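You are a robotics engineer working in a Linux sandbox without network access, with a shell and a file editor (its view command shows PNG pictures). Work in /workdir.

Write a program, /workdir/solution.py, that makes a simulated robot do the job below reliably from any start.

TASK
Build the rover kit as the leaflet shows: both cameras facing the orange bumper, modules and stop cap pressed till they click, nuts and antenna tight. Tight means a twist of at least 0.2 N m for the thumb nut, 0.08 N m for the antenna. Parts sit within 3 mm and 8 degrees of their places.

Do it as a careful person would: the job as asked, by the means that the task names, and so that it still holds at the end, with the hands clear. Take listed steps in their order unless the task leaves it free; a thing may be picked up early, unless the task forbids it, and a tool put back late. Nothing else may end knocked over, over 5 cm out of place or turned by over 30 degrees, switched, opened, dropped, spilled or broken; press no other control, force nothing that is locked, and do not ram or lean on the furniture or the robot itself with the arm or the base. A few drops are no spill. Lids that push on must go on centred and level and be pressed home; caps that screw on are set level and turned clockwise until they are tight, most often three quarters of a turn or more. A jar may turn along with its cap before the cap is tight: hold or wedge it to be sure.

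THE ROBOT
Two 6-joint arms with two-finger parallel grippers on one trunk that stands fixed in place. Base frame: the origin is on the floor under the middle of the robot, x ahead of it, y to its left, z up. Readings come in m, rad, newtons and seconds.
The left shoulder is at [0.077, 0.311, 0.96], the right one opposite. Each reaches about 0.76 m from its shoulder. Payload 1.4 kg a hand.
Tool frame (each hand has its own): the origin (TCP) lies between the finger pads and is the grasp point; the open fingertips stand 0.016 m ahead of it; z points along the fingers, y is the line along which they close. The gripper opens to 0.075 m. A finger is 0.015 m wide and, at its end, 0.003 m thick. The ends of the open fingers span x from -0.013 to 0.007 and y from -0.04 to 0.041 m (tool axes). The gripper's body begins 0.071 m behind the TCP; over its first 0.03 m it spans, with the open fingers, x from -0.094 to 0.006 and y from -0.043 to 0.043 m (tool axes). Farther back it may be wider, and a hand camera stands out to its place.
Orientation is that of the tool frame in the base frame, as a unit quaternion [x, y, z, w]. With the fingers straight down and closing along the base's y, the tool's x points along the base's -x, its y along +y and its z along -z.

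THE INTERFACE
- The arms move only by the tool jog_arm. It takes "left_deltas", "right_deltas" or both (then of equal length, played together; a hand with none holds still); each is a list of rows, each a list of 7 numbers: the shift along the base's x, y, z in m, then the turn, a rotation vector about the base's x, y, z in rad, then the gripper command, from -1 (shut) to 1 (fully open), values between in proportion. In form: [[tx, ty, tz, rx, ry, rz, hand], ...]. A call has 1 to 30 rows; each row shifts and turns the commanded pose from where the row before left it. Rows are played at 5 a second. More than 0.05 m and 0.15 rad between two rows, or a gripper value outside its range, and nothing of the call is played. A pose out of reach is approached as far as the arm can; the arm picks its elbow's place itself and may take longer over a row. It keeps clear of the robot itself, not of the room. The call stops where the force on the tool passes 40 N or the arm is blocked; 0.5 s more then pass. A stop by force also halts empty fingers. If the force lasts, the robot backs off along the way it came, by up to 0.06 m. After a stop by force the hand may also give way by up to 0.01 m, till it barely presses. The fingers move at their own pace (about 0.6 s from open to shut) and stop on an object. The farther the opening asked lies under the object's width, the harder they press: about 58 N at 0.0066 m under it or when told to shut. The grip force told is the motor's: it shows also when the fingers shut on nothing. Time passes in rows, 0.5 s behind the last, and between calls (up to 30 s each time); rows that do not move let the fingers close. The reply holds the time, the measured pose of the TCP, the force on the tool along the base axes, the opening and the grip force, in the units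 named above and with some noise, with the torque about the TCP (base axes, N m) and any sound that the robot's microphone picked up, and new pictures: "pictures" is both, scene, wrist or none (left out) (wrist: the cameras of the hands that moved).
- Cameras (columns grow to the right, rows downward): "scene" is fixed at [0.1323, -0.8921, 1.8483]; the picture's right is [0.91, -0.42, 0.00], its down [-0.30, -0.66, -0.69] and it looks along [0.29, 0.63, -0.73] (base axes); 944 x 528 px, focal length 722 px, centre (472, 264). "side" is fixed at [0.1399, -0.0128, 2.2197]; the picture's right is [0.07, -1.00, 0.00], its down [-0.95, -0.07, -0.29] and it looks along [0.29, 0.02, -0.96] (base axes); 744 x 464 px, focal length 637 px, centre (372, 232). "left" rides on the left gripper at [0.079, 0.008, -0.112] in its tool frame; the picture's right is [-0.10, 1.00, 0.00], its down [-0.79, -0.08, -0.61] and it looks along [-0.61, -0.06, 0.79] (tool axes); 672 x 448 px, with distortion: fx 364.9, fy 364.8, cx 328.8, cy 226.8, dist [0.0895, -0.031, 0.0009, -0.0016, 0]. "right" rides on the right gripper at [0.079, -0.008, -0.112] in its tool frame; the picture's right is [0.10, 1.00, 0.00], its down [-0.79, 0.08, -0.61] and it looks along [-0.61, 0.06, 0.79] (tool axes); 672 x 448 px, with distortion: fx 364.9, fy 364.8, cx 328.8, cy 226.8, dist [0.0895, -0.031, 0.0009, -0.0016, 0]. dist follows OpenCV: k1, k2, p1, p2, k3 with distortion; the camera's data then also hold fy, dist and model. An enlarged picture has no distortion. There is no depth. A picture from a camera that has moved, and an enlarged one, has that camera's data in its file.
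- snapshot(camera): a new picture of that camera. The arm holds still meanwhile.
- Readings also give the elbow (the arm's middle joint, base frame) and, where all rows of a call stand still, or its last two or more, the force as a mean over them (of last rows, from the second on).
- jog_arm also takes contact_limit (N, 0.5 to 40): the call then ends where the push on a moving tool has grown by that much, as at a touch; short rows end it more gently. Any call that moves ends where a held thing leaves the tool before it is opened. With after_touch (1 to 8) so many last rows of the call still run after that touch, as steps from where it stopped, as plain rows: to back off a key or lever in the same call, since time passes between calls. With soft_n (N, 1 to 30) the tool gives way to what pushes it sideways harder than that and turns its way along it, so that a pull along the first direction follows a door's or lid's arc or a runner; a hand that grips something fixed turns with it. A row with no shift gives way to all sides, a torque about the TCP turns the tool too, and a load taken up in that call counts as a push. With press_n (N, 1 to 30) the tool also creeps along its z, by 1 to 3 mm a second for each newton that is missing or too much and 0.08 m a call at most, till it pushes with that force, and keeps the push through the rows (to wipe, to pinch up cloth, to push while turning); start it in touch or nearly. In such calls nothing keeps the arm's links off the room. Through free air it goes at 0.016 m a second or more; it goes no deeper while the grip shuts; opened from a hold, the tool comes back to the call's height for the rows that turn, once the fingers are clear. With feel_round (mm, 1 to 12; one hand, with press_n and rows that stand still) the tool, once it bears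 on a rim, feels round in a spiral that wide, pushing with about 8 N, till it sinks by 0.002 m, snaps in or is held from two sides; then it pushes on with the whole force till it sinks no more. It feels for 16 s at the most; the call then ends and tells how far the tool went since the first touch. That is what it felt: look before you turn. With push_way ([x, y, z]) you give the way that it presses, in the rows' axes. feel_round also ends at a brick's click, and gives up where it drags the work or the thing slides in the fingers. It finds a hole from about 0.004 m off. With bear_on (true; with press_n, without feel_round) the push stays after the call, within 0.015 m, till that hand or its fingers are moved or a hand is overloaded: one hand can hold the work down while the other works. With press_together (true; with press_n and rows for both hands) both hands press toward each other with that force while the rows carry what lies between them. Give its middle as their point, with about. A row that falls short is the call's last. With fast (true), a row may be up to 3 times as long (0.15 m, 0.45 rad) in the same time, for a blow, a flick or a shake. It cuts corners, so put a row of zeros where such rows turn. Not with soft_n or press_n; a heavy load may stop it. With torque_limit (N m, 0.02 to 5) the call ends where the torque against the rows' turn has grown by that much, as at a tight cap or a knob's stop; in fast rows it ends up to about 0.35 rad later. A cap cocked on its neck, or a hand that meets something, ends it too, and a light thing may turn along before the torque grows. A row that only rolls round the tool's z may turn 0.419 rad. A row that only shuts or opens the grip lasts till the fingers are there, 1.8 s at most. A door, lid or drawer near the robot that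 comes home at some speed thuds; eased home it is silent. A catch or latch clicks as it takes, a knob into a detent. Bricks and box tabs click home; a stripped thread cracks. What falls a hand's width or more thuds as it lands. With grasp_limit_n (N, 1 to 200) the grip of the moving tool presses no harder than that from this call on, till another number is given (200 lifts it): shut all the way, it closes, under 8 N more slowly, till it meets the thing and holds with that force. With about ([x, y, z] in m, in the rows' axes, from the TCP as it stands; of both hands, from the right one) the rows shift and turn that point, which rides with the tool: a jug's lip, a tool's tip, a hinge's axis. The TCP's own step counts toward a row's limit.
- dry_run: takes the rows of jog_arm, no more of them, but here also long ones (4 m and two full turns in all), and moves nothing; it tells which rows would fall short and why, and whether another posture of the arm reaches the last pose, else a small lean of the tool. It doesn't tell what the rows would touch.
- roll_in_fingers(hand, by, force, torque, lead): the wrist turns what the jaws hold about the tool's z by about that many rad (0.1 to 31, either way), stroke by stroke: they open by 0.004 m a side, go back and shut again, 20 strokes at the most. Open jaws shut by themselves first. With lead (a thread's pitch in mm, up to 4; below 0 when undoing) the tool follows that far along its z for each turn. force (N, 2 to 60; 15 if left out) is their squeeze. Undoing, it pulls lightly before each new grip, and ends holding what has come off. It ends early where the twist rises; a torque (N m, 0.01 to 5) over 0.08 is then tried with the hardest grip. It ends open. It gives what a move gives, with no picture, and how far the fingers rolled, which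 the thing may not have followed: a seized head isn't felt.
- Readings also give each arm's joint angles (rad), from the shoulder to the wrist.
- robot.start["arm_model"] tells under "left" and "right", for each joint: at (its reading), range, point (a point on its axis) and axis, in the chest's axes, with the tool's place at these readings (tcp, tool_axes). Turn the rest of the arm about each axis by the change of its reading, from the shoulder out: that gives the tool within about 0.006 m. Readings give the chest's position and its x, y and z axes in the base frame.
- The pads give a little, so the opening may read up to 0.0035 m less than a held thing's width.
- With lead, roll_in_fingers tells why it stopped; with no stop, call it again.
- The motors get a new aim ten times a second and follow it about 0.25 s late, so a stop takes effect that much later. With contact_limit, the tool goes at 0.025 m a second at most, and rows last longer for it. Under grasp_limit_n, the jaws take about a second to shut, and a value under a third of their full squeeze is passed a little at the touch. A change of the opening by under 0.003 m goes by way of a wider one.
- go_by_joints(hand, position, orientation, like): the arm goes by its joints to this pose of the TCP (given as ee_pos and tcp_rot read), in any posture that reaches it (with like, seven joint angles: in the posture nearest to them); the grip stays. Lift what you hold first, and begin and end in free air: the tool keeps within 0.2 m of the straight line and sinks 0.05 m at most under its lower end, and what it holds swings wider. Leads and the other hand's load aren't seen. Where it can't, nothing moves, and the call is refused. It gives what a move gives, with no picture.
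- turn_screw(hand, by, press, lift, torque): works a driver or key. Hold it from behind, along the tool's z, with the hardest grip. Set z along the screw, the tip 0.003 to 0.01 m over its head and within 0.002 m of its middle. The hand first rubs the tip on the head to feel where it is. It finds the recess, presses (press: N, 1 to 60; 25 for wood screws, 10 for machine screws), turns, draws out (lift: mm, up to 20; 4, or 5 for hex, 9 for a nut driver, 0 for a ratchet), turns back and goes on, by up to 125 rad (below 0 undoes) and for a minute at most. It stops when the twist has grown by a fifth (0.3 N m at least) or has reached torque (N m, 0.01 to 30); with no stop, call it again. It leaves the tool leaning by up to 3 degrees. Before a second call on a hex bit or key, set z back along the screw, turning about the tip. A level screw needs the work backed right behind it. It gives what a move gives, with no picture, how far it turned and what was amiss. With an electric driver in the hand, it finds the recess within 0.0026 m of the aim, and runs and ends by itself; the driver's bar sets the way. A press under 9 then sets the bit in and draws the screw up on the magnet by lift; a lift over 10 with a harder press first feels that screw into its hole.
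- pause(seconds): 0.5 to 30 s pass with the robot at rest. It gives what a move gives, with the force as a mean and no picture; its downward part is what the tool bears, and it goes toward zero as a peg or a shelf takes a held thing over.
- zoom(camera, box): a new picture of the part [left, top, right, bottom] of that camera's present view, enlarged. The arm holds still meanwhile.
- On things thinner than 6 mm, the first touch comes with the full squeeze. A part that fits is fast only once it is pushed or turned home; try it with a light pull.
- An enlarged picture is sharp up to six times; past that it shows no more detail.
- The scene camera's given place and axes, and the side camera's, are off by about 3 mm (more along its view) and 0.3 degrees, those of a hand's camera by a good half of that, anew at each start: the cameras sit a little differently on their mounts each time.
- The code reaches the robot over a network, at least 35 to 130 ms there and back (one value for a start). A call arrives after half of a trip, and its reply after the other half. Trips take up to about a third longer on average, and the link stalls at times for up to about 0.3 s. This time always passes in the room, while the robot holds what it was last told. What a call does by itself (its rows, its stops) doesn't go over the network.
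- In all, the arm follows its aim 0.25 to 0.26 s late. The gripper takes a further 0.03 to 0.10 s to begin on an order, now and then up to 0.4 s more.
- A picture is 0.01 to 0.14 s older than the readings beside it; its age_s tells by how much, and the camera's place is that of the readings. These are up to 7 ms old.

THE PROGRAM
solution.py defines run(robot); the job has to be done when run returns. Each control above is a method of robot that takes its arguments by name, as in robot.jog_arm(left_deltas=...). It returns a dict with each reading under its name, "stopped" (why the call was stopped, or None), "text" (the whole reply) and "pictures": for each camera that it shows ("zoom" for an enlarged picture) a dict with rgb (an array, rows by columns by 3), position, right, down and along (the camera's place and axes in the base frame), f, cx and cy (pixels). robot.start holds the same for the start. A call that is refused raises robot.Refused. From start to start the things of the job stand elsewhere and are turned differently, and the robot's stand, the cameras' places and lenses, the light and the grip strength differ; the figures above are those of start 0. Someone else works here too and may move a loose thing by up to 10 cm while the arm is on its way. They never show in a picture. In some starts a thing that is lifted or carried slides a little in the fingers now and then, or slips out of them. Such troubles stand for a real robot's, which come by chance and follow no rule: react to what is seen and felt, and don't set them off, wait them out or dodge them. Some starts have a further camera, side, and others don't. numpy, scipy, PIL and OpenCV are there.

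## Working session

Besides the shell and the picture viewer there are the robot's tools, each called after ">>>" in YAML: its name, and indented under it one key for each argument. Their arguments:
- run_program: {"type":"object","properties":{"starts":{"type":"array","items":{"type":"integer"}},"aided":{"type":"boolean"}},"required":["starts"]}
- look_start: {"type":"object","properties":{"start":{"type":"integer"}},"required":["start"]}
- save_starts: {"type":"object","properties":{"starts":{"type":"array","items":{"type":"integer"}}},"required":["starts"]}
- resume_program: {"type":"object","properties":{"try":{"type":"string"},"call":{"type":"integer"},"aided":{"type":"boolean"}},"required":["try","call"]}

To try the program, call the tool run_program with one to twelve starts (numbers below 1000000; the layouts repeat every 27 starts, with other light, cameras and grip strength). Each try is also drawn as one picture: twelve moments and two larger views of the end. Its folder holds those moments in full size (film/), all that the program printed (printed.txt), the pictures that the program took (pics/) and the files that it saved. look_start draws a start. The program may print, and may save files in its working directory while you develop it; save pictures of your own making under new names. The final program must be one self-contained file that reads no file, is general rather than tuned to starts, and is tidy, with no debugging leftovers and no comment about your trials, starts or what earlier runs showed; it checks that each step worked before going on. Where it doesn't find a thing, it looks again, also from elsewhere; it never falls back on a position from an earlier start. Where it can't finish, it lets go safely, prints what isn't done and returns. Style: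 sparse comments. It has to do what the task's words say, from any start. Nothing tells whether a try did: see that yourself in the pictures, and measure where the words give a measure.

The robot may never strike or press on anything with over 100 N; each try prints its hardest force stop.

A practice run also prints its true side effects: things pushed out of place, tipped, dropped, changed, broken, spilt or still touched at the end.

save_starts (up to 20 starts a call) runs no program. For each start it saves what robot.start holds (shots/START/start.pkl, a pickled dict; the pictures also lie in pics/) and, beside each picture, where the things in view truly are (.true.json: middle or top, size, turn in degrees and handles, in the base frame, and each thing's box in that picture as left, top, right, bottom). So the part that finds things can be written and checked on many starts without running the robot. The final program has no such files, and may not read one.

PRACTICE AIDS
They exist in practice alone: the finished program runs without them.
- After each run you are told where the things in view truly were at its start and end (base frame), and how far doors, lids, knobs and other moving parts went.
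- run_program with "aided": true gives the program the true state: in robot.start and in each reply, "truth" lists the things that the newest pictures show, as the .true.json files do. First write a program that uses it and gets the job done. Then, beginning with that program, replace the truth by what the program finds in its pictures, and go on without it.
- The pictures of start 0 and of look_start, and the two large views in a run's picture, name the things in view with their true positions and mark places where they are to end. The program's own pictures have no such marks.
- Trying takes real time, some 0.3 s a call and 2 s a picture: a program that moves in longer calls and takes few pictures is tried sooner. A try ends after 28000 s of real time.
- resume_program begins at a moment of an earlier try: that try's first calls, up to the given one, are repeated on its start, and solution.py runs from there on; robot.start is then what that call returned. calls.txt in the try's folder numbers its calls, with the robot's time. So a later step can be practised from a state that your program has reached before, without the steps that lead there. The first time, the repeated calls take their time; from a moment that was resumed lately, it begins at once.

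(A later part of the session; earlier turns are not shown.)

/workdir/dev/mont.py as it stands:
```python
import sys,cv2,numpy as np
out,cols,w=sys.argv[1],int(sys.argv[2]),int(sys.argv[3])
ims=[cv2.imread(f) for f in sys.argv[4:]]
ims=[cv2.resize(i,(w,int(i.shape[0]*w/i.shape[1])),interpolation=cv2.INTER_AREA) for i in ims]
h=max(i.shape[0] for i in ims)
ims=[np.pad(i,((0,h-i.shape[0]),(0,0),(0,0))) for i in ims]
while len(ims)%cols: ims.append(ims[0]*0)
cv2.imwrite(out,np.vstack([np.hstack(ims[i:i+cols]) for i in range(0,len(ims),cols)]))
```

```bash
cd /workdir && cp -r src dev/src_038 && cat src/[a-y]_*.py > solution.py && python3 -m py_compile solution.py && wc -l solution.py && grep -n "raise RuntimeError\|DEBUG\|open(" solution.py | head
```

```text
2477 solution.py
```

>>> run_program:
  starts: [138,139,140,141,142,143,144,145,146,147,148,149]

```text
start 138: the program ran to its end; ended at 2099 s after 1053 calls; force stops 0; side effects: none; picture: runs/038_start138/film.png
truly, at the start (base frame, m): rover base middle [0.625, 0.051, 0.82], turned -93.0 degrees; short spacer middle [0.467, 0.232, 0.766], turned -89.0 degrees; long spacer middle [0.47, 0.097, 0.773], turned -89.0 degrees; short spacer middle [0.468, 0.187, 0.766], turned -89.0 degrees; long spacer middle [0.471, 0.052, 0.773], turned -89.0 degrees; short spacer middle [0.469, 0.142, 0.766], turned -89.0 degrees; long spacer middle [0.472, 0.007, 0.773], turned -89.0 degrees; plywood deck middle [0.653, 0.268, 0.764], turned -89.0 degrees; top deck middle [0.665, -0.175, 0.767], turned -87.0 degrees; rover battery middle [0.457, 0.317, 0.753], turned -103.0 degrees; rover computer middle [0.63, 0.423, 0.753], turned -74.0 degrees; camera mast middle [0.475, -0.091,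 0.799], turned -89.0 degrees; motor driver middle [0.489, 0.416, 0.752], turned -75.0 degrees; stereo camera middle [0.442, -0.197, 0.753], turned -85.0 degrees; thumb nut middle [0.45, -0.287, 0.748], turned 143.0 degrees; thumb nut middle [0.538, -0.323, 0.748], turned -168.0 degrees
truly, at the end (base frame, m): rover base middle [0.608, 0.035, 0.82], turned -31.0 degrees; short spacer middle [0.648, 0.102, 0.808], turned -21.0 degrees; long spacer middle [0.648, 0.102, 0.856], turned -68.0 degrees; short spacer middle [0.66, -0.022, 0.808], turned -23.0 degrees; long spacer middle [0.66, -0.022, 0.856], turned -81.0 degrees; short spacer middle [0.533, 0.054, 0.808], turned -1.0 degrees; long spacer middle [0.533, 0.055, 0.856], turned -80.0 degrees; plywood deck middle [0.608, 0.036, 0.834], turned -31.0 degrees; top deck middle [0.608, 0.036, 0.892], turned -31.0 degrees; rover battery middle [0.59, 0.006, 0.803], turned -31.0 degrees; rover computer middle [0.619, 0.053, 0.844], turned -31.0 degrees; camera mast middle [0.588, 0.094, 0.937], turned -31.0 degrees; motor driver middle [0.623, 0.061, 0.803], turned -31.0 degrees; stereo camera middle [0.575, -0.019, 0.844], turned -31.0 degrees; thumb nut middle [0.648, 0.102, 0.894], turned 111.0 degrees; thumb nut middle [0.533, 0.055, 0.894], turned -143.0 degrees
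The rover is built.

start 139: the program ran to its end; ended at 2274 s after 1111 calls; force stops 0; side effects: none; picture: runs/038_start139/film.png
truly, at the start (base frame, m): rover base middle [0.638, 0.04, 0.82], turned -91.0 degrees; short spacer middle [0.463, 0.202, 0.766], turned -88.0 degrees; long spacer middle [0.468, 0.067, 0.773], turned -88.0 degrees; short spacer middle [0.465, 0.157, 0.766], turned -88.0 degrees; long spacer middle [0.47, 0.022, 0.773], turned -88.0 degrees; short spacer middle [0.467, 0.112, 0.766], turned -88.0 degrees; long spacer middle [0.472, -0.023, 0.773], turned -88.0 degrees; plywood deck middle [0.633, 0.265, 0.764], turned -90.0 degrees; top deck middle [0.674, -0.203, 0.767], turned -85.0 degrees; rover battery middle [0.473, 0.29, 0.753], turned -102.0 degrees; rover computer middle [0.706, 0.431, 0.753], turned -103.0 degrees; camera mast middle [0.476, -0.121, 0.799], turned -88.0 degrees; motor driver middle [0.464, 0.419, 0.752], turned -86.0 degrees; stereo camera middle [0.442, -0.261, 0.753], turned -79.0 degrees; thumb nut middle [0.446, -0.357, 0.748], turned -164.0 degrees; thumb nut middle [0.515, -0.353, 0.748], turned 159.0 degrees
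truly, at the end (base frame, m): rover base middle [0.61, 0.04, 0.82], turned -28.0 degrees; short spacer middle [0.647, 0.109, 0.808], turned 13.0 degrees; long spacer middle [0.646, 0.109, 0.856], turned -75.0 degrees; short spacer middle [0.665, -0.014, 0.808], turned -16.0 degrees; long spacer middle [0.665, -0.013, 0.856], turned -64.0 degrees; short spacer middle [0.535, 0.056, 0.808], turned 5.0 degrees; long spacer middle [0.534, 0.056, 0.856], turned -76.0 degrees; plywood deck middle [0.611, 0.041, 0.834], turned -28.0 degrees; top deck middle [0.61, 0.04, 0.892], turned -28.0 degrees; rover battery middle [0.594, 0.01, 0.803], turned -28.0 degrees; rover computer middle [0.621, 0.059, 0.844], turned -28.0 degrees; camera mast middle [0.588, 0.097, 0.937], turned -28.0 degrees; motor driver middle [0.624, 0.067, 0.803], turned -28.0 degrees; stereo camera middle [0.58, -0.016, 0.844], turned -28.0 degrees; thumb nut middle [0.665, -0.014, 0.894], turned -156.0 degrees; thumb nut middle [0.535, 0.056, 0.894], turned 175.0 degrees
The rover is built.

start 140: the program ran to its end; ended at 2481 s after 1351 calls; force stops 2, the hardest at 40 N; side effects: none; picture: runs/038_start140/film.png
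truly, at the start (base frame, m): rover base middle [0.652, 0.033, 0.82], turned -84.0 degrees; short spacer middle [0.454, 0.219, 0.766], turned -85.0 degrees; long spacer middle [0.467, 0.084, 0.773], turned -85.0 degrees; short spacer middle [0.458, 0.174, 0.766], turned -85.0 degrees; long spacer middle [0.471, 0.04, 0.773], turned -85.0 degrees; short spacer middle [0.462, 0.129, 0.766], turned -85.0 degrees; long spacer middle [0.475, -0.005, 0.773], turned -85.0 degrees; plywood deck middle [0.666, 0.253, 0.764], turned -87.0 degrees; top deck middle [0.669, -0.191, 0.767], turned -95.0 degrees; rover battery middle [0.525, 0.328, 0.753], turned -82.0 degrees; rover computer middle [0.736, 0.42, 0.753], turned -112.0 degrees; camera mast middle [0.484, -0.103, 0.799], turned -85.0 degrees; motor driver middle [0.521, 0.434, 0.752], turned -79.0 degrees; stereo camera middle [0.443, -0.212, 0.753], turned -101.0 degrees; thumb nut middle [0.478, -0.358, 0.748], turned 164.0 degrees; thumb nut middle [0.53, -0.32, 0.748], turned 173.0 degrees
truly, at the end (base frame, m): rover base middle [0.607, 0.035, 0.82], turned -34.0 degrees; short spacer middle [0.65, 0.1, 0.808], turned -17.0 degrees; long spacer middle [0.65, 0.1, 0.856], turned -64.0 degrees; short spacer middle [0.656, -0.025, 0.808], turned 13.0 degrees; long spacer middle [0.656, -0.024, 0.856], turned -78.0 degrees; short spacer middle [0.533, 0.058, 0.808], turned -1.0 degrees; long spacer middle [0.533, 0.058, 0.856], turned -77.0 degrees; plywood deck middle [0.606, 0.036, 0.834], turned -34.0 degrees; top deck middle [0.606, 0.035, 0.892], turned -34.0 degrees; rover battery middle [0.587, 0.006, 0.803], turned -33.0 degrees; rover computer middle [0.617, 0.053, 0.844], turned -34.0 degrees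; camera mast middle [0.589, 0.094, 0.937], turned -34.0 degrees; motor driver middle [0.623, 0.06, 0.803], turned -34.0 degrees; stereo camera middle [0.571, -0.017, 0.844], turned -34.0 degrees; thumb nut middle [0.656, -0.024, 0.894], turned 171.0 degrees; thumb nut middle [0.65, 0.1, 0.894], turned -168.0 degrees
the driver is not where it was
the arm was stopped
the arm was stopped
The rover is built.

start 141: the program ran to its end; ended at 2246 s after 1130 calls; force stops 0; side effects: none; picture: runs/038_start141/film.png
truly, at the start (base frame, m): rover base middle [0.644, 0.035, 0.82], turned -87.0 degrees; short spacer middle [0.459, 0.18, 0.766], turned -88.0 degrees; long spacer middle [0.464, 0.045, 0.773], turned -88.0 degrees; short spacer middle [0.46, 0.135, 0.766], turned -88.0 degrees; long spacer middle [0.466, 0.0, 0.773], turned -88.0 degrees; short spacer middle [0.462, 0.09, 0.766], turned -88.0 degrees; long spacer middle [0.468, -0.045, 0.773], turned -88.0 degrees; plywood deck middle [0.668, 0.268, 0.764], turned -90.0 degrees; top deck middle [0.677, -0.186, 0.767], turned -87.0 degrees; rover battery middle [0.53, 0.331, 0.753], turned -104.0 degrees; rover computer middle [0.69, 0.423, 0.753], turned -117.0 degrees; camera mast middle [0.472, -0.143, 0.799], turned -88.0 degrees; motor driver middle [0.555, 0.431, 0.752], turned -86.0 degrees; stereo camera middle [0.447, -0.234, 0.753], turned -90.0 degrees; thumb nut middle [0.469, -0.389, 0.748], turned -171.0 degrees; thumb nut middle [0.518, -0.339, 0.748], turned -178.0 degrees
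truly, at the end (base frame, m): rover base middle [0.6, 0.043, 0.82], turned -29.0 degrees; short spacer middle [0.638, 0.111, 0.808], turned -15.0 degrees; long spacer middle [0.638, 0.111, 0.856], turned -59.0 degrees; short spacer middle [0.654, -0.012, 0.808], turned -15.0 degrees; long spacer middle [0.654, -0.012, 0.856], turned -71.0 degrees; short spacer middle [0.525, 0.059, 0.808], turned 3.0 degrees; long spacer middle [0.525, 0.06, 0.856], turned -74.0 degrees; plywood deck middle [0.6, 0.043, 0.834], turned -29.0 degrees; top deck middle [0.6, 0.042, 0.892], turned -29.0 degrees; rover battery middle [0.583, 0.013, 0.803], turned -29.0 degrees; rover computer middle [0.61, 0.061, 0.844], turned -29.0 degrees; camera mast middle [0.579, 0.1, 0.937], turned -29.0 degrees; motor driver middle [0.615, 0.069, 0.803], turned -29.0 degrees; stereo camera middle [0.569, -0.013, 0.844], turned -29.0 degrees; thumb nut middle [0.525, 0.059, 0.894], turned -145.0 degrees; thumb nut middle [0.655, -0.012, 0.894], turned -175.0 degrees
the nut slipped out
The rover is built.

start 142: the program ran to its end; ended at 1272 s after 853 calls; force stops 0; side effects: none; picture: runs/038_start142/film.png
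truly, at the start (base frame, m): rover base middle [0.628, 0.05, 0.82], turned -88.0 degrees; short spacer middle [0.459, 0.208, 0.766], turned -89.0 degrees; long spacer middle [0.462, 0.074, 0.773], turned -89.0 degrees; short spacer middle [0.46, 0.163, 0.766], turned -89.0 degrees; long spacer middle [0.463, 0.029, 0.773], turned -89.0 degrees; short spacer middle [0.461, 0.119, 0.766], turned -89.0 degrees; long spacer middle [0.463, -0.016, 0.773], turned -89.0 degrees; plywood deck middle [0.668, 0.268, 0.764], turned -94.0 degrees; top deck middle [0.669, -0.18, 0.767], turned -100.0 degrees; rover battery middle [0.5, 0.301, 0.753], turned -74.0 degrees; rover computer middle [0.662, 0.432, 0.753], turned -111.0 degrees; camera mast middle [0.465, -0.114, 0.799], turned -89.0 degrees; motor driver middle [0.555, 0.434, 0.752], turned -63.0 degrees; stereo camera middle [0.473, -0.207, 0.753], turned -105.0 degrees; thumb nut middle [0.432, -0.307, 0.748], turned 179.0 degrees; thumb nut middle [0.665, -0.329, 0.748], turned 160.0 degrees
truly, at the end (base frame, m): rover base middle [0.597, 0.034, 0.82], turned -31.0 degrees; short spacer middle [0.638, 0.1, 0.808], turned -18.0 degrees; long spacer middle [0.461, 0.073, 0.773], turned -89.0 degrees; short spacer middle [0.649, -0.024, 0.808], turned -20.0 degrees; long spacer middle [0.462, 0.029, 0.773], turned -89.0 degrees; short spacer middle [0.523, 0.053, 0.808], turned 0.0 degrees; long spacer middle [0.463, -0.016, 0.773], turned -89.0 degrees; plywood deck middle [0.596, 0.034, 0.835], turned -31.0 degrees; top deck middle [0.669, -0.18, 0.767], turned -100.0 degrees; rover battery middle [0.579, 0.003, 0.803], turned -31.0 degrees; rover computer middle [0.538, 0.207, 0.753], turned -48.0 degrees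; camera mast middle [0.465, -0.114, 0.799], turned -89.0 degrees; motor driver middle [0.613, 0.059, 0.803], turned -31.0 degrees; stereo camera middle [0.563, -0.021, 0.844], turned -31.0 degrees; thumb nut middle [0.432, -0.307, 0.748], turned 179.0 degrees; thumb nut middle [0.665, -0.329, 0.748], turned 160.0 degrees
the computer was missed by the fingers
the computer was missed by the fingers
the computer does not go on
the computer does not go on
the computer does not go on
the computer does not go on
the computer does not go on
Stopped: the computer could not be fitted. Not done: computer, long spacer, long spacer, long spacer, top deck, nut, nut, nut, stop cap, lidar, antenna, mast.

start 143: the program ran to its end; ended at 2401 s after 1186 calls; force stops 0; side effects: none; picture: runs/038_start143/film.png
truly, at the start (base frame, m): rover base middle [0.637, 0.044, 0.82], turned -96.0 degrees; short spacer middle [0.48, 0.236, 0.766], turned -89.0 degrees; long spacer middle [0.481, 0.101, 0.773], turned -89.0 degrees; short spacer middle [0.48, 0.191, 0.766], turned -89.0 degrees; long spacer middle [0.482, 0.056, 0.773], turned -89.0 degrees; short spacer middle [0.481, 0.146, 0.766], turned -89.0 degrees; long spacer middle [0.482, 0.011, 0.773], turned -89.0 degrees; plywood deck middle [0.7, 0.274, 0.764], turned -90.0 degrees; top deck middle [0.687, -0.208, 0.767], turned -90.0 degrees; rover battery middle [0.499, 0.324, 0.753], turned -88.0 degrees; rover computer middle [0.626, 0.429, 0.753], turned -98.0 degrees; camera mast middle [0.483, -0.087, 0.799], turned -89.0 degrees; motor driver middle [0.533, 0.416, 0.752], turned -119.0 degrees; stereo camera middle [0.472, -0.177, 0.753], turned -76.0 degrees; thumb nut middle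 [0.504, -0.403, 0.748], turned 175.0 degrees; thumb nut middle [0.443, -0.26, 0.748], turned 179.0 degrees
truly, at the end (base frame, m): rover base middle [0.621, 0.041, 0.82], turned -29.0 degrees; short spacer middle [0.659, 0.11, 0.808], turned 16.0 degrees; long spacer middle [0.658, 0.109, 0.856], turned -68.0 degrees; short spacer middle [0.675, -0.014, 0.808], turned -20.0 degrees; long spacer middle [0.675, -0.014, 0.856], turned -79.0 degrees; short spacer middle [0.545, 0.057, 0.808], turned 0.0 degrees; long spacer middle [0.545, 0.057, 0.856], turned -82.0 degrees; plywood deck middle [0.621, 0.042, 0.834], turned -29.0 degrees; top deck middle [0.621, 0.041, 0.892], turned -29.0 degrees; rover battery middle [0.605, 0.011, 0.803], turned -29.0 degrees; rover computer middle [0.631, 0.059, 0.844], turned -29.0 degrees; camera mast middle [0.6, 0.098, 0.937], turned -29.0 degrees; motor driver middle [0.636, 0.067, 0.803], turned -29.0 degrees; stereo camera middle [0.59, -0.014, 0.844], turned -29.0 degrees; thumb nut middle [0.659, 0.109, 0.894], turned -150.0 degrees; thumb nut middle [0.546, 0.057, 0.894], turned -176.0 degrees
The rover is built.

start 144: the program ran to its end; ended at 2483 s after 1207 calls; force stops 0; side effects: none; picture: runs/038_start144/film.png
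truly, at the start (base frame, m): rover base middle [0.666, 0.035, 0.82], turned -82.0 degrees; short spacer middle [0.496, 0.228, 0.766], turned -91.0 degrees; long spacer middle [0.493, 0.093, 0.773], turned -91.0 degrees; short spacer middle [0.495, 0.183, 0.766], turned -91.0 degrees; long spacer middle [0.492, 0.048, 0.773], turned -91.0 degrees; short spacer middle [0.494, 0.138, 0.766], turned -91.0 degrees; long spacer middle [0.49, 0.003, 0.773], turned -91.0 degrees; plywood deck middle [0.673, 0.265, 0.764], turned -97.0 degrees; top deck middle [0.681, -0.201, 0.767], turned -93.0 degrees; rover battery middle [0.455, 0.355, 0.753], turned -62.0 degrees; rover computer middle [0.69, 0.438, 0.753], turned -85.0 degrees; camera mast middle [0.488, -0.095, 0.799], turned -91.0 degrees; motor driver middle [0.531, 0.308, 0.752], turned -97.0 degrees; stereo camera middle [0.474, -0.239, 0.753], turned -82.0 degrees; thumb nut middle [0.465, -0.341, 0.748], turned 157.0 degrees; thumb nut middle [0.53, -0.377, 0.748], turned 160.0 degrees
truly, at the end (base frame, m): rover base middle [0.631, 0.04, 0.82], turned -30.0 degrees; short spacer middle [0.67, 0.108, 0.808], turned 15.0 degrees; long spacer middle [0.67, 0.107, 0.856], turned -82.0 degrees; short spacer middle [0.684, -0.016, 0.808], turned -27.0 degrees; long spacer middle [0.684, -0.016, 0.856], turned -77.0 degrees; short spacer middle [0.556, 0.058, 0.808], turned -7.0 degrees; long spacer middle [0.556, 0.058, 0.856], turned -74.0 degrees; plywood deck middle [0.631, 0.04, 0.834], turned -30.0 degrees; top deck middle [0.631, 0.04, 0.892], turned -30.0 degrees; rover battery middle [0.613, 0.009, 0.803], turned -30.0 degrees; rover computer middle [0.64, 0.057, 0.844], turned -30.0 degrees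; camera mast middle [0.611, 0.097, 0.937], turned -29.0 degrees; motor driver middle [0.646, 0.066, 0.803], turned -30.0 degrees; stereo camera middle [0.599, -0.015, 0.844], turned -30.0 degrees; thumb nut middle [0.67, 0.107, 0.894], turned 166.0 degrees; thumb nut middle [0.684, -0.016, 0.894], turned 166.0 degrees
the computer is not where it was
the top deck slipped out
The rover is built.

start 145: the program ran to its end; ended at 2257 s after 1113 calls; force stops 0; side effects: none; picture: runs/038_start145/film.png
truly, at the start (base frame, m): rover base middle [0.683, 0.042, 0.82], turned -97.0 degrees; short spacer middle [0.458, 0.201, 0.766], turned -84.0 degrees; long spacer middle [0.472, 0.066, 0.773], turned -84.0 degrees; short spacer middle [0.463, 0.156, 0.766], turned -84.0 degrees; long spacer middle [0.477, 0.022, 0.773], turned -84.0 degrees; short spacer middle [0.468, 0.111, 0.766], turned -84.0 degrees; long spacer middle [0.482, -0.023, 0.773], turned -84.0 degrees; plywood deck middle [0.68, 0.272, 0.764], turned -97.0 degrees; top deck middle [0.692, -0.188, 0.767], turned -99.0 degrees; rover battery middle [0.485, 0.292, 0.753], turned -119.0 degrees; rover computer middle [0.661, 0.433, 0.753], turned -86.0 degrees; camera mast middle [0.492, -0.121, 0.799], turned -84.0 degrees; motor driver middle [0.439, 0.377, 0.752], turned -93.0 degrees; stereo camera middle [0.465, -0.253, 0.753], turned -62.0 degrees; thumb nut middle [0.443, -0.346, 0.748], turned 147.0 degrees; thumb nut middle [0.534, -0.305, 0.748], turned -159.0 degrees
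truly, at the end (base frame, m): rover base middle [0.614, 0.036, 0.82], turned -31.0 degrees; short spacer middle [0.654, 0.104, 0.808], turned -1.0 degrees; long spacer middle [0.653, 0.103, 0.856], turned -72.0 degrees; short spacer middle [0.666, -0.021, 0.808], turned -16.0 degrees; long spacer middle [0.666, -0.02, 0.856], turned -84.0 degrees; short spacer middle [0.539, 0.055, 0.808], turned 3.0 degrees; long spacer middle [0.539, 0.055, 0.856], turned -61.0 degrees; plywood deck middle [0.614, 0.036, 0.834], turned -31.0 degrees; top deck middle [0.613, 0.036, 0.892], turned -31.0 degrees; rover battery middle [0.596, 0.006, 0.803], turned -30.0 degrees; rover computer middle [0.624, 0.054, 0.844], turned -30.0 degrees; camera mast middle [0.594, 0.094, 0.937], turned -30.0 degrees; motor driver middle [0.629, 0.062, 0.803], turned -30.0 degrees; stereo camera middle [0.581, -0.019, 0.844], turned -30.0 degrees; thumb nut middle [0.539, 0.055, 0.894], turned 171.0 degrees; thumb nut middle [0.654, 0.103, 0.894], turned -142.0 degrees
The rover is built.

start 146: the program ran to its end; ended at 2441 s after 1286 calls; force stops 0; side effects: none; picture: runs/038_start146/film.png
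truly, at the start (base frame, m): rover base middle [0.636, 0.031, 0.82], turned -93.0 degrees; short spacer middle [0.455, 0.18, 0.766], turned -86.0 degrees; long spacer middle [0.465, 0.045, 0.773], turned -86.0 degrees; short spacer middle [0.458, 0.135, 0.766], turned -86.0 degrees; long spacer middle [0.468, 0.0, 0.773], turned -86.0 degrees; short spacer middle [0.462, 0.09, 0.766], turned -86.0 degrees; long spacer middle [0.471, -0.045, 0.773], turned -86.0 degrees; plywood deck middle [0.664, 0.258, 0.764], turned -84.0 degrees; top deck middle [0.681, -0.194, 0.767], turned -87.0 degrees; rover battery middle [0.446, 0.277, 0.753], turned -94.0 degrees; rover computer middle [0.638, 0.431, 0.753], turned -93.0 degrees; camera mast middle [0.478, -0.142, 0.799], turned -86.0 degrees; motor driver middle [0.531, 0.437, 0.752], turned -116.0 degrees; stereo camera middle [0.535, -0.152, 0.753], turned -87.0 degrees; thumb nut middle [0.483, -0.345, 0.748], turned -173.0 degrees; thumb nut middle [0.561, -0.387, 0.748], turned 167.0 degrees
truly, at the end (base frame, m): rover base middle [0.601, 0.04, 0.82], turned -32.0 degrees; short spacer middle [0.643, 0.106, 0.808], turned -4.0 degrees; long spacer middle [0.642, 0.106, 0.856], turned -73.0 degrees; short spacer middle [0.652, -0.018, 0.808], turned 10.0 degrees; long spacer middle [0.652, -0.018, 0.856], turned -83.0 degrees; short spacer middle [0.527, 0.06, 0.808], turned 5.0 degrees; long spacer middle [0.526, 0.06, 0.856], turned -85.0 degrees; plywood deck middle [0.601, 0.04, 0.834], turned -32.0 degrees; top deck middle [0.601, 0.04, 0.892], turned -32.0 degrees; rover battery middle [0.583, 0.01, 0.803], turned -32.0 degrees; rover computer middle [0.611, 0.056, 0.844], turned -32.0 degrees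; camera mast middle [0.582, 0.098, 0.937], turned -31.0 degrees; motor driver middle [0.617, 0.065, 0.803], turned -31.0 degrees; stereo camera middle [0.567, -0.015, 0.844], turned -32.0 degrees; thumb nut middle [0.642, 0.106, 0.894], turned -142.0 degrees; thumb nut middle [0.653, -0.018, 0.894], turned 179.0 degrees
the stereo camera slipped out
the computer slipped out
the stop cap is not where it was
The rover is built.

start 147: the program ran to its end; ended at 2137 s after 1031 calls; force stops 0; side effects: none; picture: runs/038_start147/film.png
truly, at the start (base frame, m): rover base middle [0.69, 0.049, 0.82], turned -88.0 degrees; short spacer middle [0.444, 0.203, 0.766], turned -85.0 degrees; long spacer middle [0.455, 0.068, 0.773], turned -85.0 degrees; short spacer middle [0.447, 0.158, 0.766], turned -85.0 degrees; long spacer middle [0.458, 0.024, 0.773], turned -85.0 degrees; short spacer middle [0.451, 0.113, 0.766], turned -85.0 degrees; long spacer middle [0.462, -0.021, 0.773], turned -85.0 degrees; plywood deck middle [0.668, 0.268, 0.764], turned -90.0 degrees; top deck middle [0.675, -0.187, 0.767], turned -91.0 degrees; rover battery middle [0.512, 0.309, 0.753], turned -121.0 degrees; rover computer middle [0.617, 0.436, 0.753], turned -100.0 degrees; camera mast middle [0.47, -0.119, 0.799], turned -85.0 degrees; motor driver middle [0.484, 0.415, 0.752], turned -108.0 degrees; stereo camera middle [0.438, -0.25, 0.753], turned -96.0 degrees; thumb nut middle [0.535, -0.381, 0.748], turned 169.0 degrees; thumb nut middle [0.626, -0.385, 0.748], turned -162.0 degrees
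truly, at the end (base frame, m): rover base middle [0.596, 0.035, 0.82], turned -32.0 degrees; short spacer middle [0.638, 0.101, 0.808], turned -4.0 degrees; long spacer middle [0.637, 0.101, 0.856], turned -62.0 degrees; short spacer middle [0.647, -0.024, 0.808], turned -19.0 degrees; long spacer middle [0.646, -0.023, 0.856], turned -79.0 degrees; short spacer middle [0.522, 0.056, 0.808], turned 4.0 degrees; long spacer middle [0.521, 0.056, 0.856], turned -75.0 degrees; plywood deck middle [0.597, 0.035, 0.834], turned -33.0 degrees; top deck middle [0.596, 0.035, 0.892], turned -33.0 degrees; rover battery middle [0.578, 0.005, 0.803], turned -33.0 degrees; rover computer middle [0.608, 0.052, 0.844], turned -32.0 degrees; camera mast middle [0.579, 0.094, 0.937], turned -33.0 degrees; motor driver middle [0.612, 0.06, 0.803], turned -32.0 degrees; stereo camera middle [0.562, -0.019, 0.844], turned -33.0 degrees; thumb nut middle [0.647, -0.023, 0.894], turned 180.0 degrees; thumb nut middle [0.638, 0.101, 0.894], turned -137.0 degrees
The rover is built.

start 148: the program ran to its end; ended at 2213 s after 1120 calls; force stops 0; side effects: none; picture: runs/038_start148/film.png
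truly, at the start (base frame, m): rover base middle [0.623, 0.04, 0.82], turned -86.0 degrees; short spacer middle [0.471, 0.197, 0.766], turned -89.0 degrees; long spacer middle [0.473, 0.062, 0.773], turned -89.0 degrees; short spacer middle [0.471, 0.152, 0.766], turned -89.0 degrees; long spacer middle [0.474, 0.017, 0.773], turned -89.0 degrees; short spacer middle [0.472, 0.107, 0.766], turned -89.0 degrees; long spacer middle [0.475, -0.028, 0.773], turned -89.0 degrees; plywood deck middle [0.711, 0.28, 0.764], turned -89.0 degrees; top deck middle [0.658, -0.197, 0.767], turned -90.0 degrees; rover battery middle [0.494, 0.285, 0.753], turned -78.0 degrees; rover computer middle [0.698, 0.433, 0.753], turned -104.0 degrees; camera mast middle [0.477, -0.126, 0.799], turned -89.0 degrees; motor driver middle [0.494, 0.441, 0.752], turned -95.0 degrees; stereo camera middle [0.471, -0.226, 0.753], turned -95.0 degrees; thumb nut middle [0.448, -0.368, 0.748], turned 178.0 degrees; thumb nut middle [0.529, -0.352, 0.748], turned 157.0 degrees
truly, at the end (base frame, m): rover base middle [0.608, 0.045, 0.82], turned -30.0 degrees; short spacer middle [0.647, 0.113, 0.808], turned -15.0 degrees; long spacer middle [0.646, 0.112, 0.856], turned -65.0 degrees; short spacer middle [0.66, -0.012, 0.808], turned -20.0 degrees; long spacer middle [0.66, -0.011, 0.856], turned -57.0 degrees; short spacer middle [0.532, 0.063, 0.808], turned 0.0 degrees; long spacer middle [0.532, 0.063, 0.856], turned -99.0 degrees; plywood deck middle [0.608, 0.045, 0.834], turned -30.0 degrees; top deck middle [0.607, 0.044, 0.892], turned -30.0 degrees; rover battery middle [0.59, 0.014, 0.803], turned -30.0 degrees; rover computer middle [0.617, 0.063, 0.844], turned -31.0 degrees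; camera mast middle [0.587, 0.102, 0.937], turned -30.0 degrees; motor driver middle [0.623, 0.071, 0.803], turned -30.0 degrees; stereo camera middle [0.575, -0.01, 0.844], turned -30.0 degrees; thumb nut middle [0.533, 0.063, 0.894], turned -149.0 degrees; thumb nut middle [0.661, -0.012, 0.894], turned 160.0 degrees
the nut slipped out
The rover is built.

start 149: the program ran to its end; ended at 2386 s after 1202 calls; force stops 0; side effects: none; picture: runs/038_start149/film.png
truly, at the start (base frame, m): rover base middle [0.679, 0.043, 0.82], turned -88.0 degrees; short spacer middle [0.481, 0.236, 0.766], turned -86.0 degrees; long spacer middle [0.49, 0.101, 0.773], turned -86.0 degrees; short spacer middle [0.484, 0.191, 0.766], turned -86.0 degrees; long spacer middle [0.493, 0.056, 0.773], turned -86.0 degrees; short spacer middle [0.487, 0.146, 0.766], turned -86.0 degrees; long spacer middle [0.495, 0.011, 0.773], turned -86.0 degrees; plywood deck middle [0.68, 0.276, 0.764], turned -95.0 degrees; top deck middle [0.682, -0.194, 0.767], turned -88.0 degrees; rover battery middle [0.518, 0.333, 0.753], turned -77.0 degrees; rover computer middle [0.621, 0.432, 0.753], turned -88.0 degrees; camera mast middle [0.502, -0.087, 0.799], turned -86.0 degrees; motor driver middle [0.467, 0.436, 0.752], turned -123.0 degrees; stereo camera middle [0.452, -0.25, 0.753], turned -64.0 degrees; thumb nut middle [0.44, -0.366, 0.748], turned 160.0 degrees; thumb nut middle [0.508, -0.348, 0.748], turned 143.0 degrees
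truly, at the end (base frame, m): rover base middle [0.631, 0.041, 0.82], turned -30.0 degrees; short spacer middle [0.671, 0.109, 0.808], turned 16.0 degrees; long spacer middle [0.67, 0.109, 0.856], turned -93.0 degrees; short spacer middle [0.683, -0.016, 0.808], turned -10.0 degrees; long spacer middle [0.683, -0.015, 0.856], turned -78.0 degrees; short spacer middle [0.556, 0.06, 0.808], turned -1.0 degrees; long spacer middle [0.555, 0.06, 0.856], turned -91.0 degrees; plywood deck middle [0.631, 0.041, 0.834], turned -31.0 degrees; top deck middle [0.63, 0.041, 0.892], turned -30.0 degrees; rover battery middle [0.614, 0.011, 0.803], turned -30.0 degrees; rover computer middle [0.641, 0.058, 0.844], turned -31.0 degrees; camera mast middle [0.611, 0.1, 0.937], turned -30.0 degrees; motor driver middle [0.646, 0.067, 0.803], turned -30.0 degrees; stereo camera middle [0.598, -0.014, 0.844], turned -31.0 degrees; thumb nut middle [0.67, 0.108, 0.894], turned -174.0 degrees; thumb nut middle [0.683, -0.015, 0.894], turned 160.0 degrees
The rover is built.
```

```bash
cd /workdir && cp solution.py dev/solution_038.py && ls runs/038_start138/film | tail -4 && python3 dev/mont.py /tmp/end038.png 3 640 $(for s in 138 139 140 141 142 143 144 145 146 147 148 149; do ls runs/038_start$s/film/11_*.png | head -1; done) && cat runs/038_start142/printed.txt | tail -12
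```

```text
08_1066s.png
09_1392s.png
10_1726s.png
11_2099s.png
the computer was missed by the fingers
the computer was missed by the fingers
the computer does not go on
the computer does not go on
the computer does not go on
the computer does not go on
the computer does not go on
Stopped: the computer could not be fitted. Not done: computer, long spacer, long spacer, long spacer, top deck, nut, nut, nut, stop cap, lidar, antenna, mast.
```

View /tmp/end038.png

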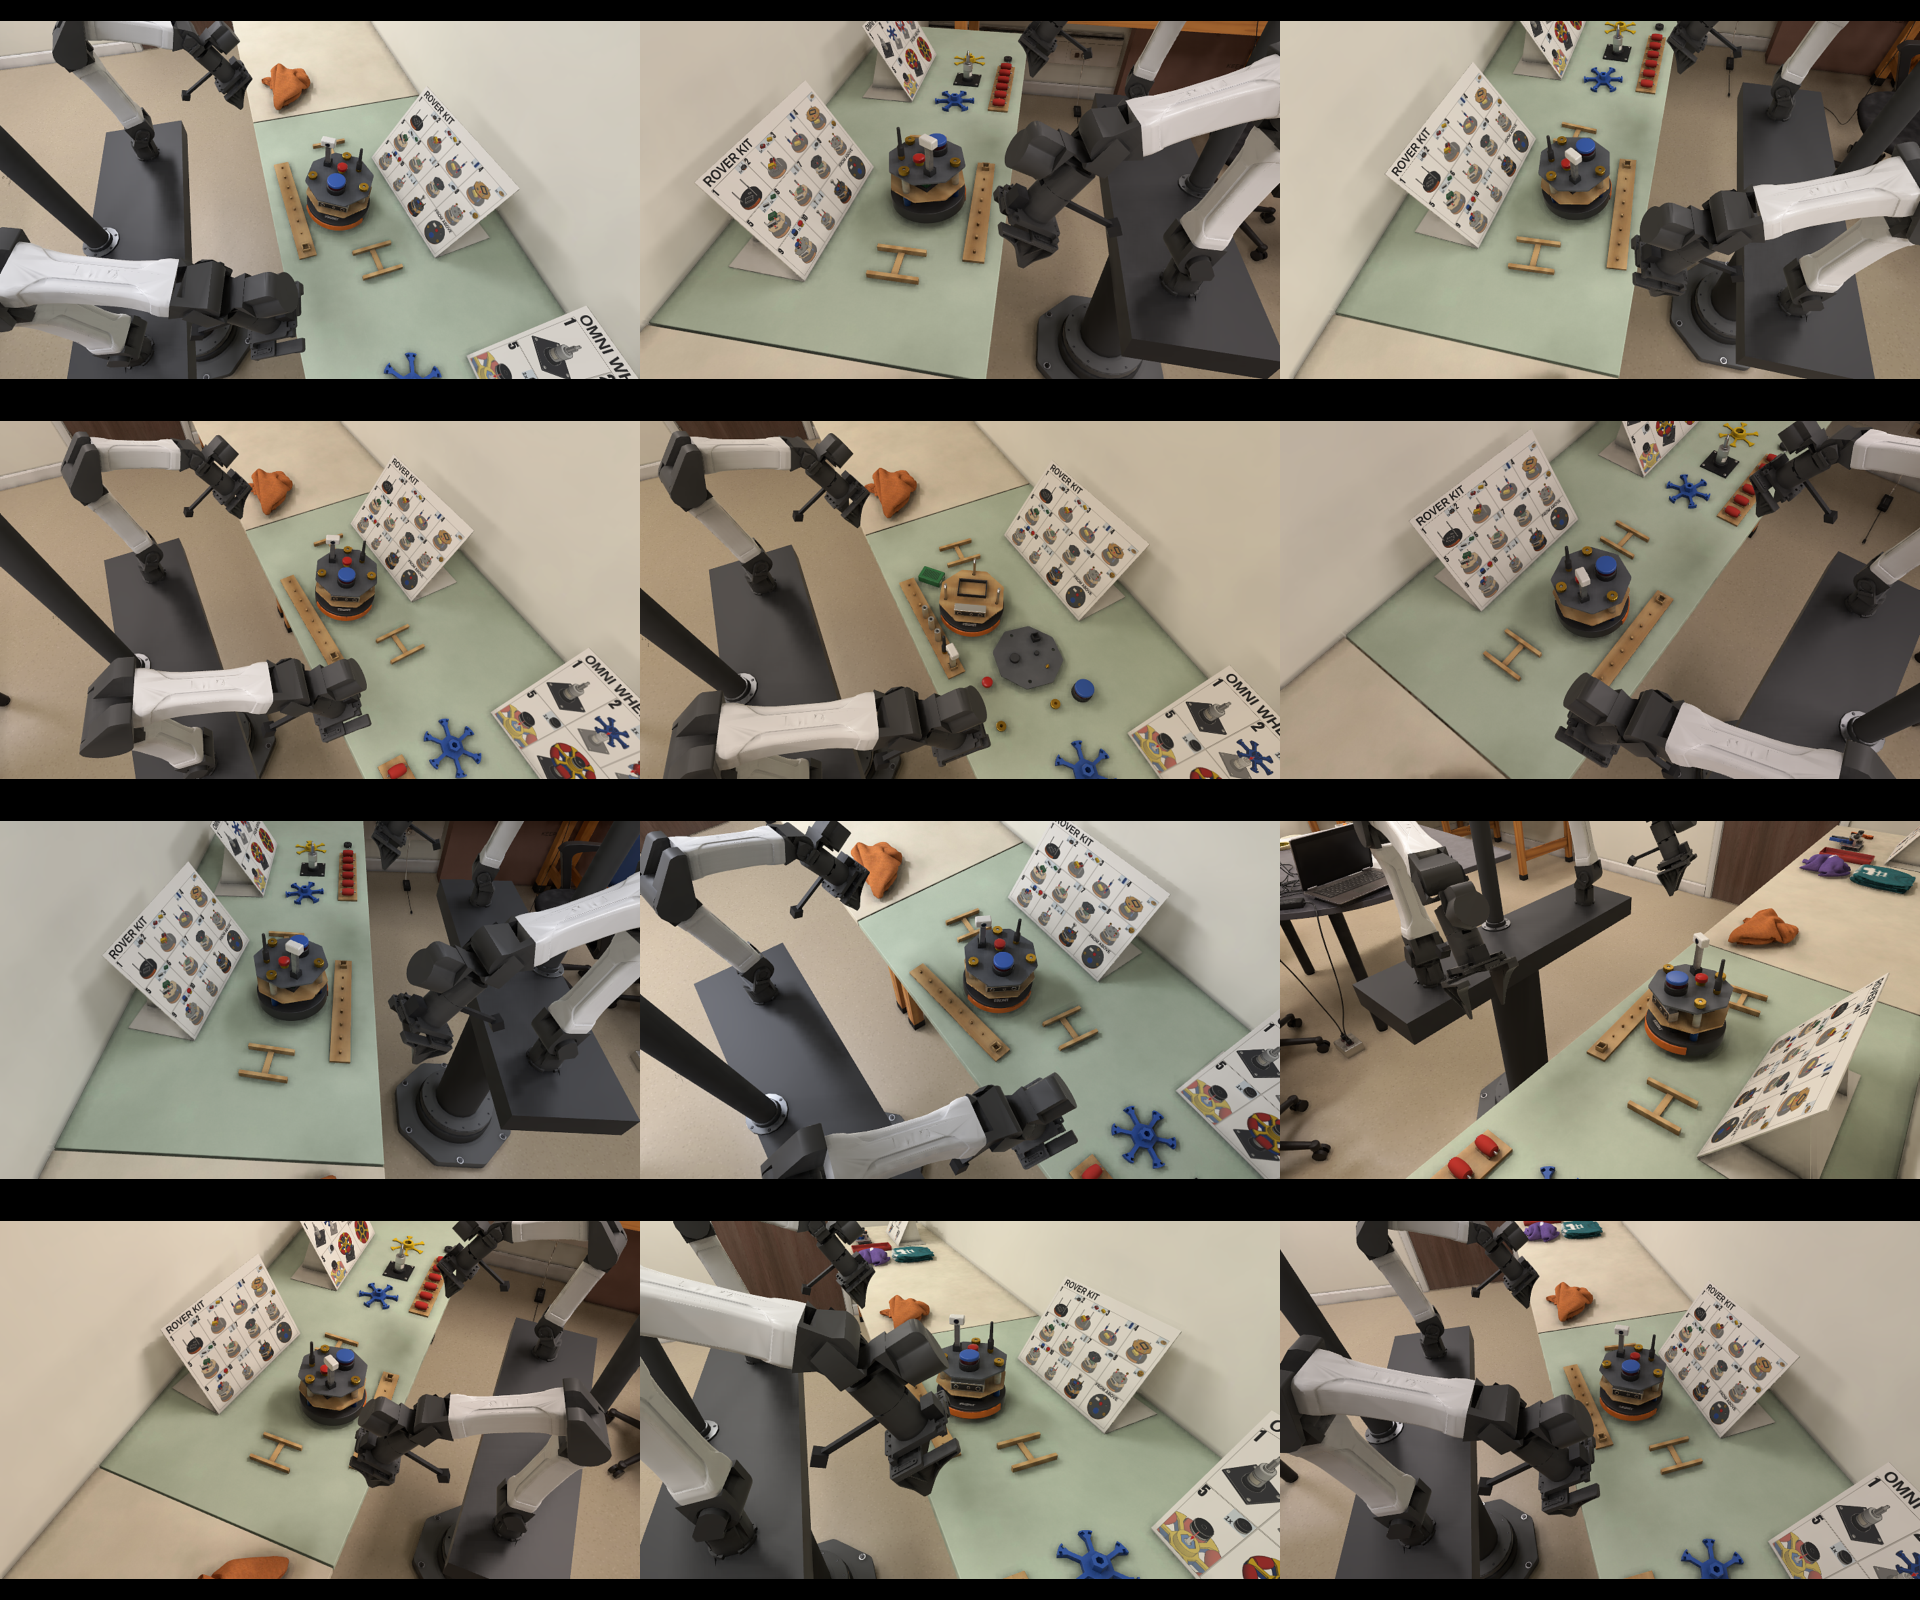

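View /workdir/runs/038_start142/film.png

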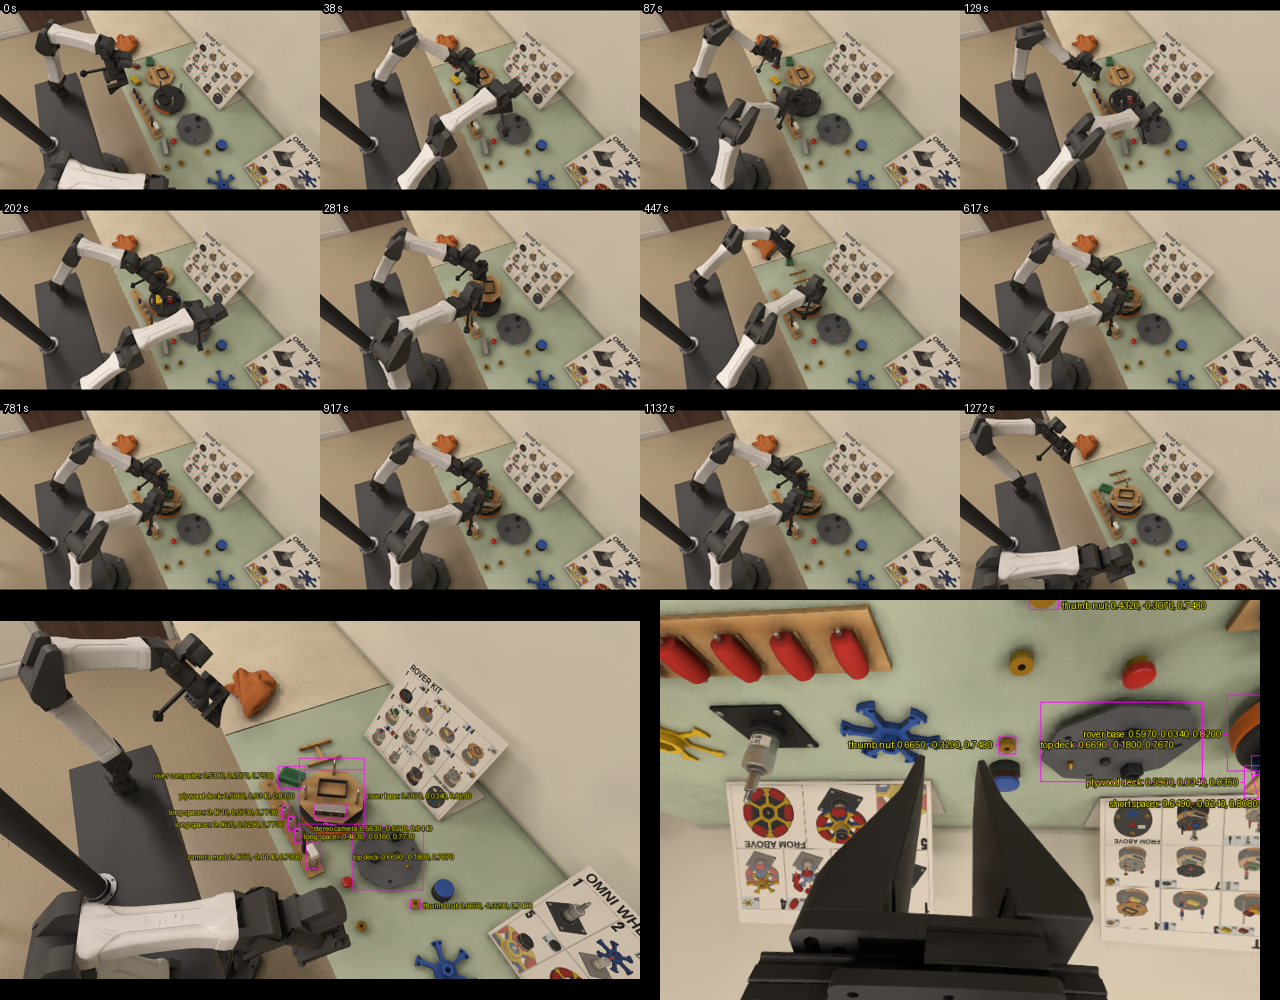

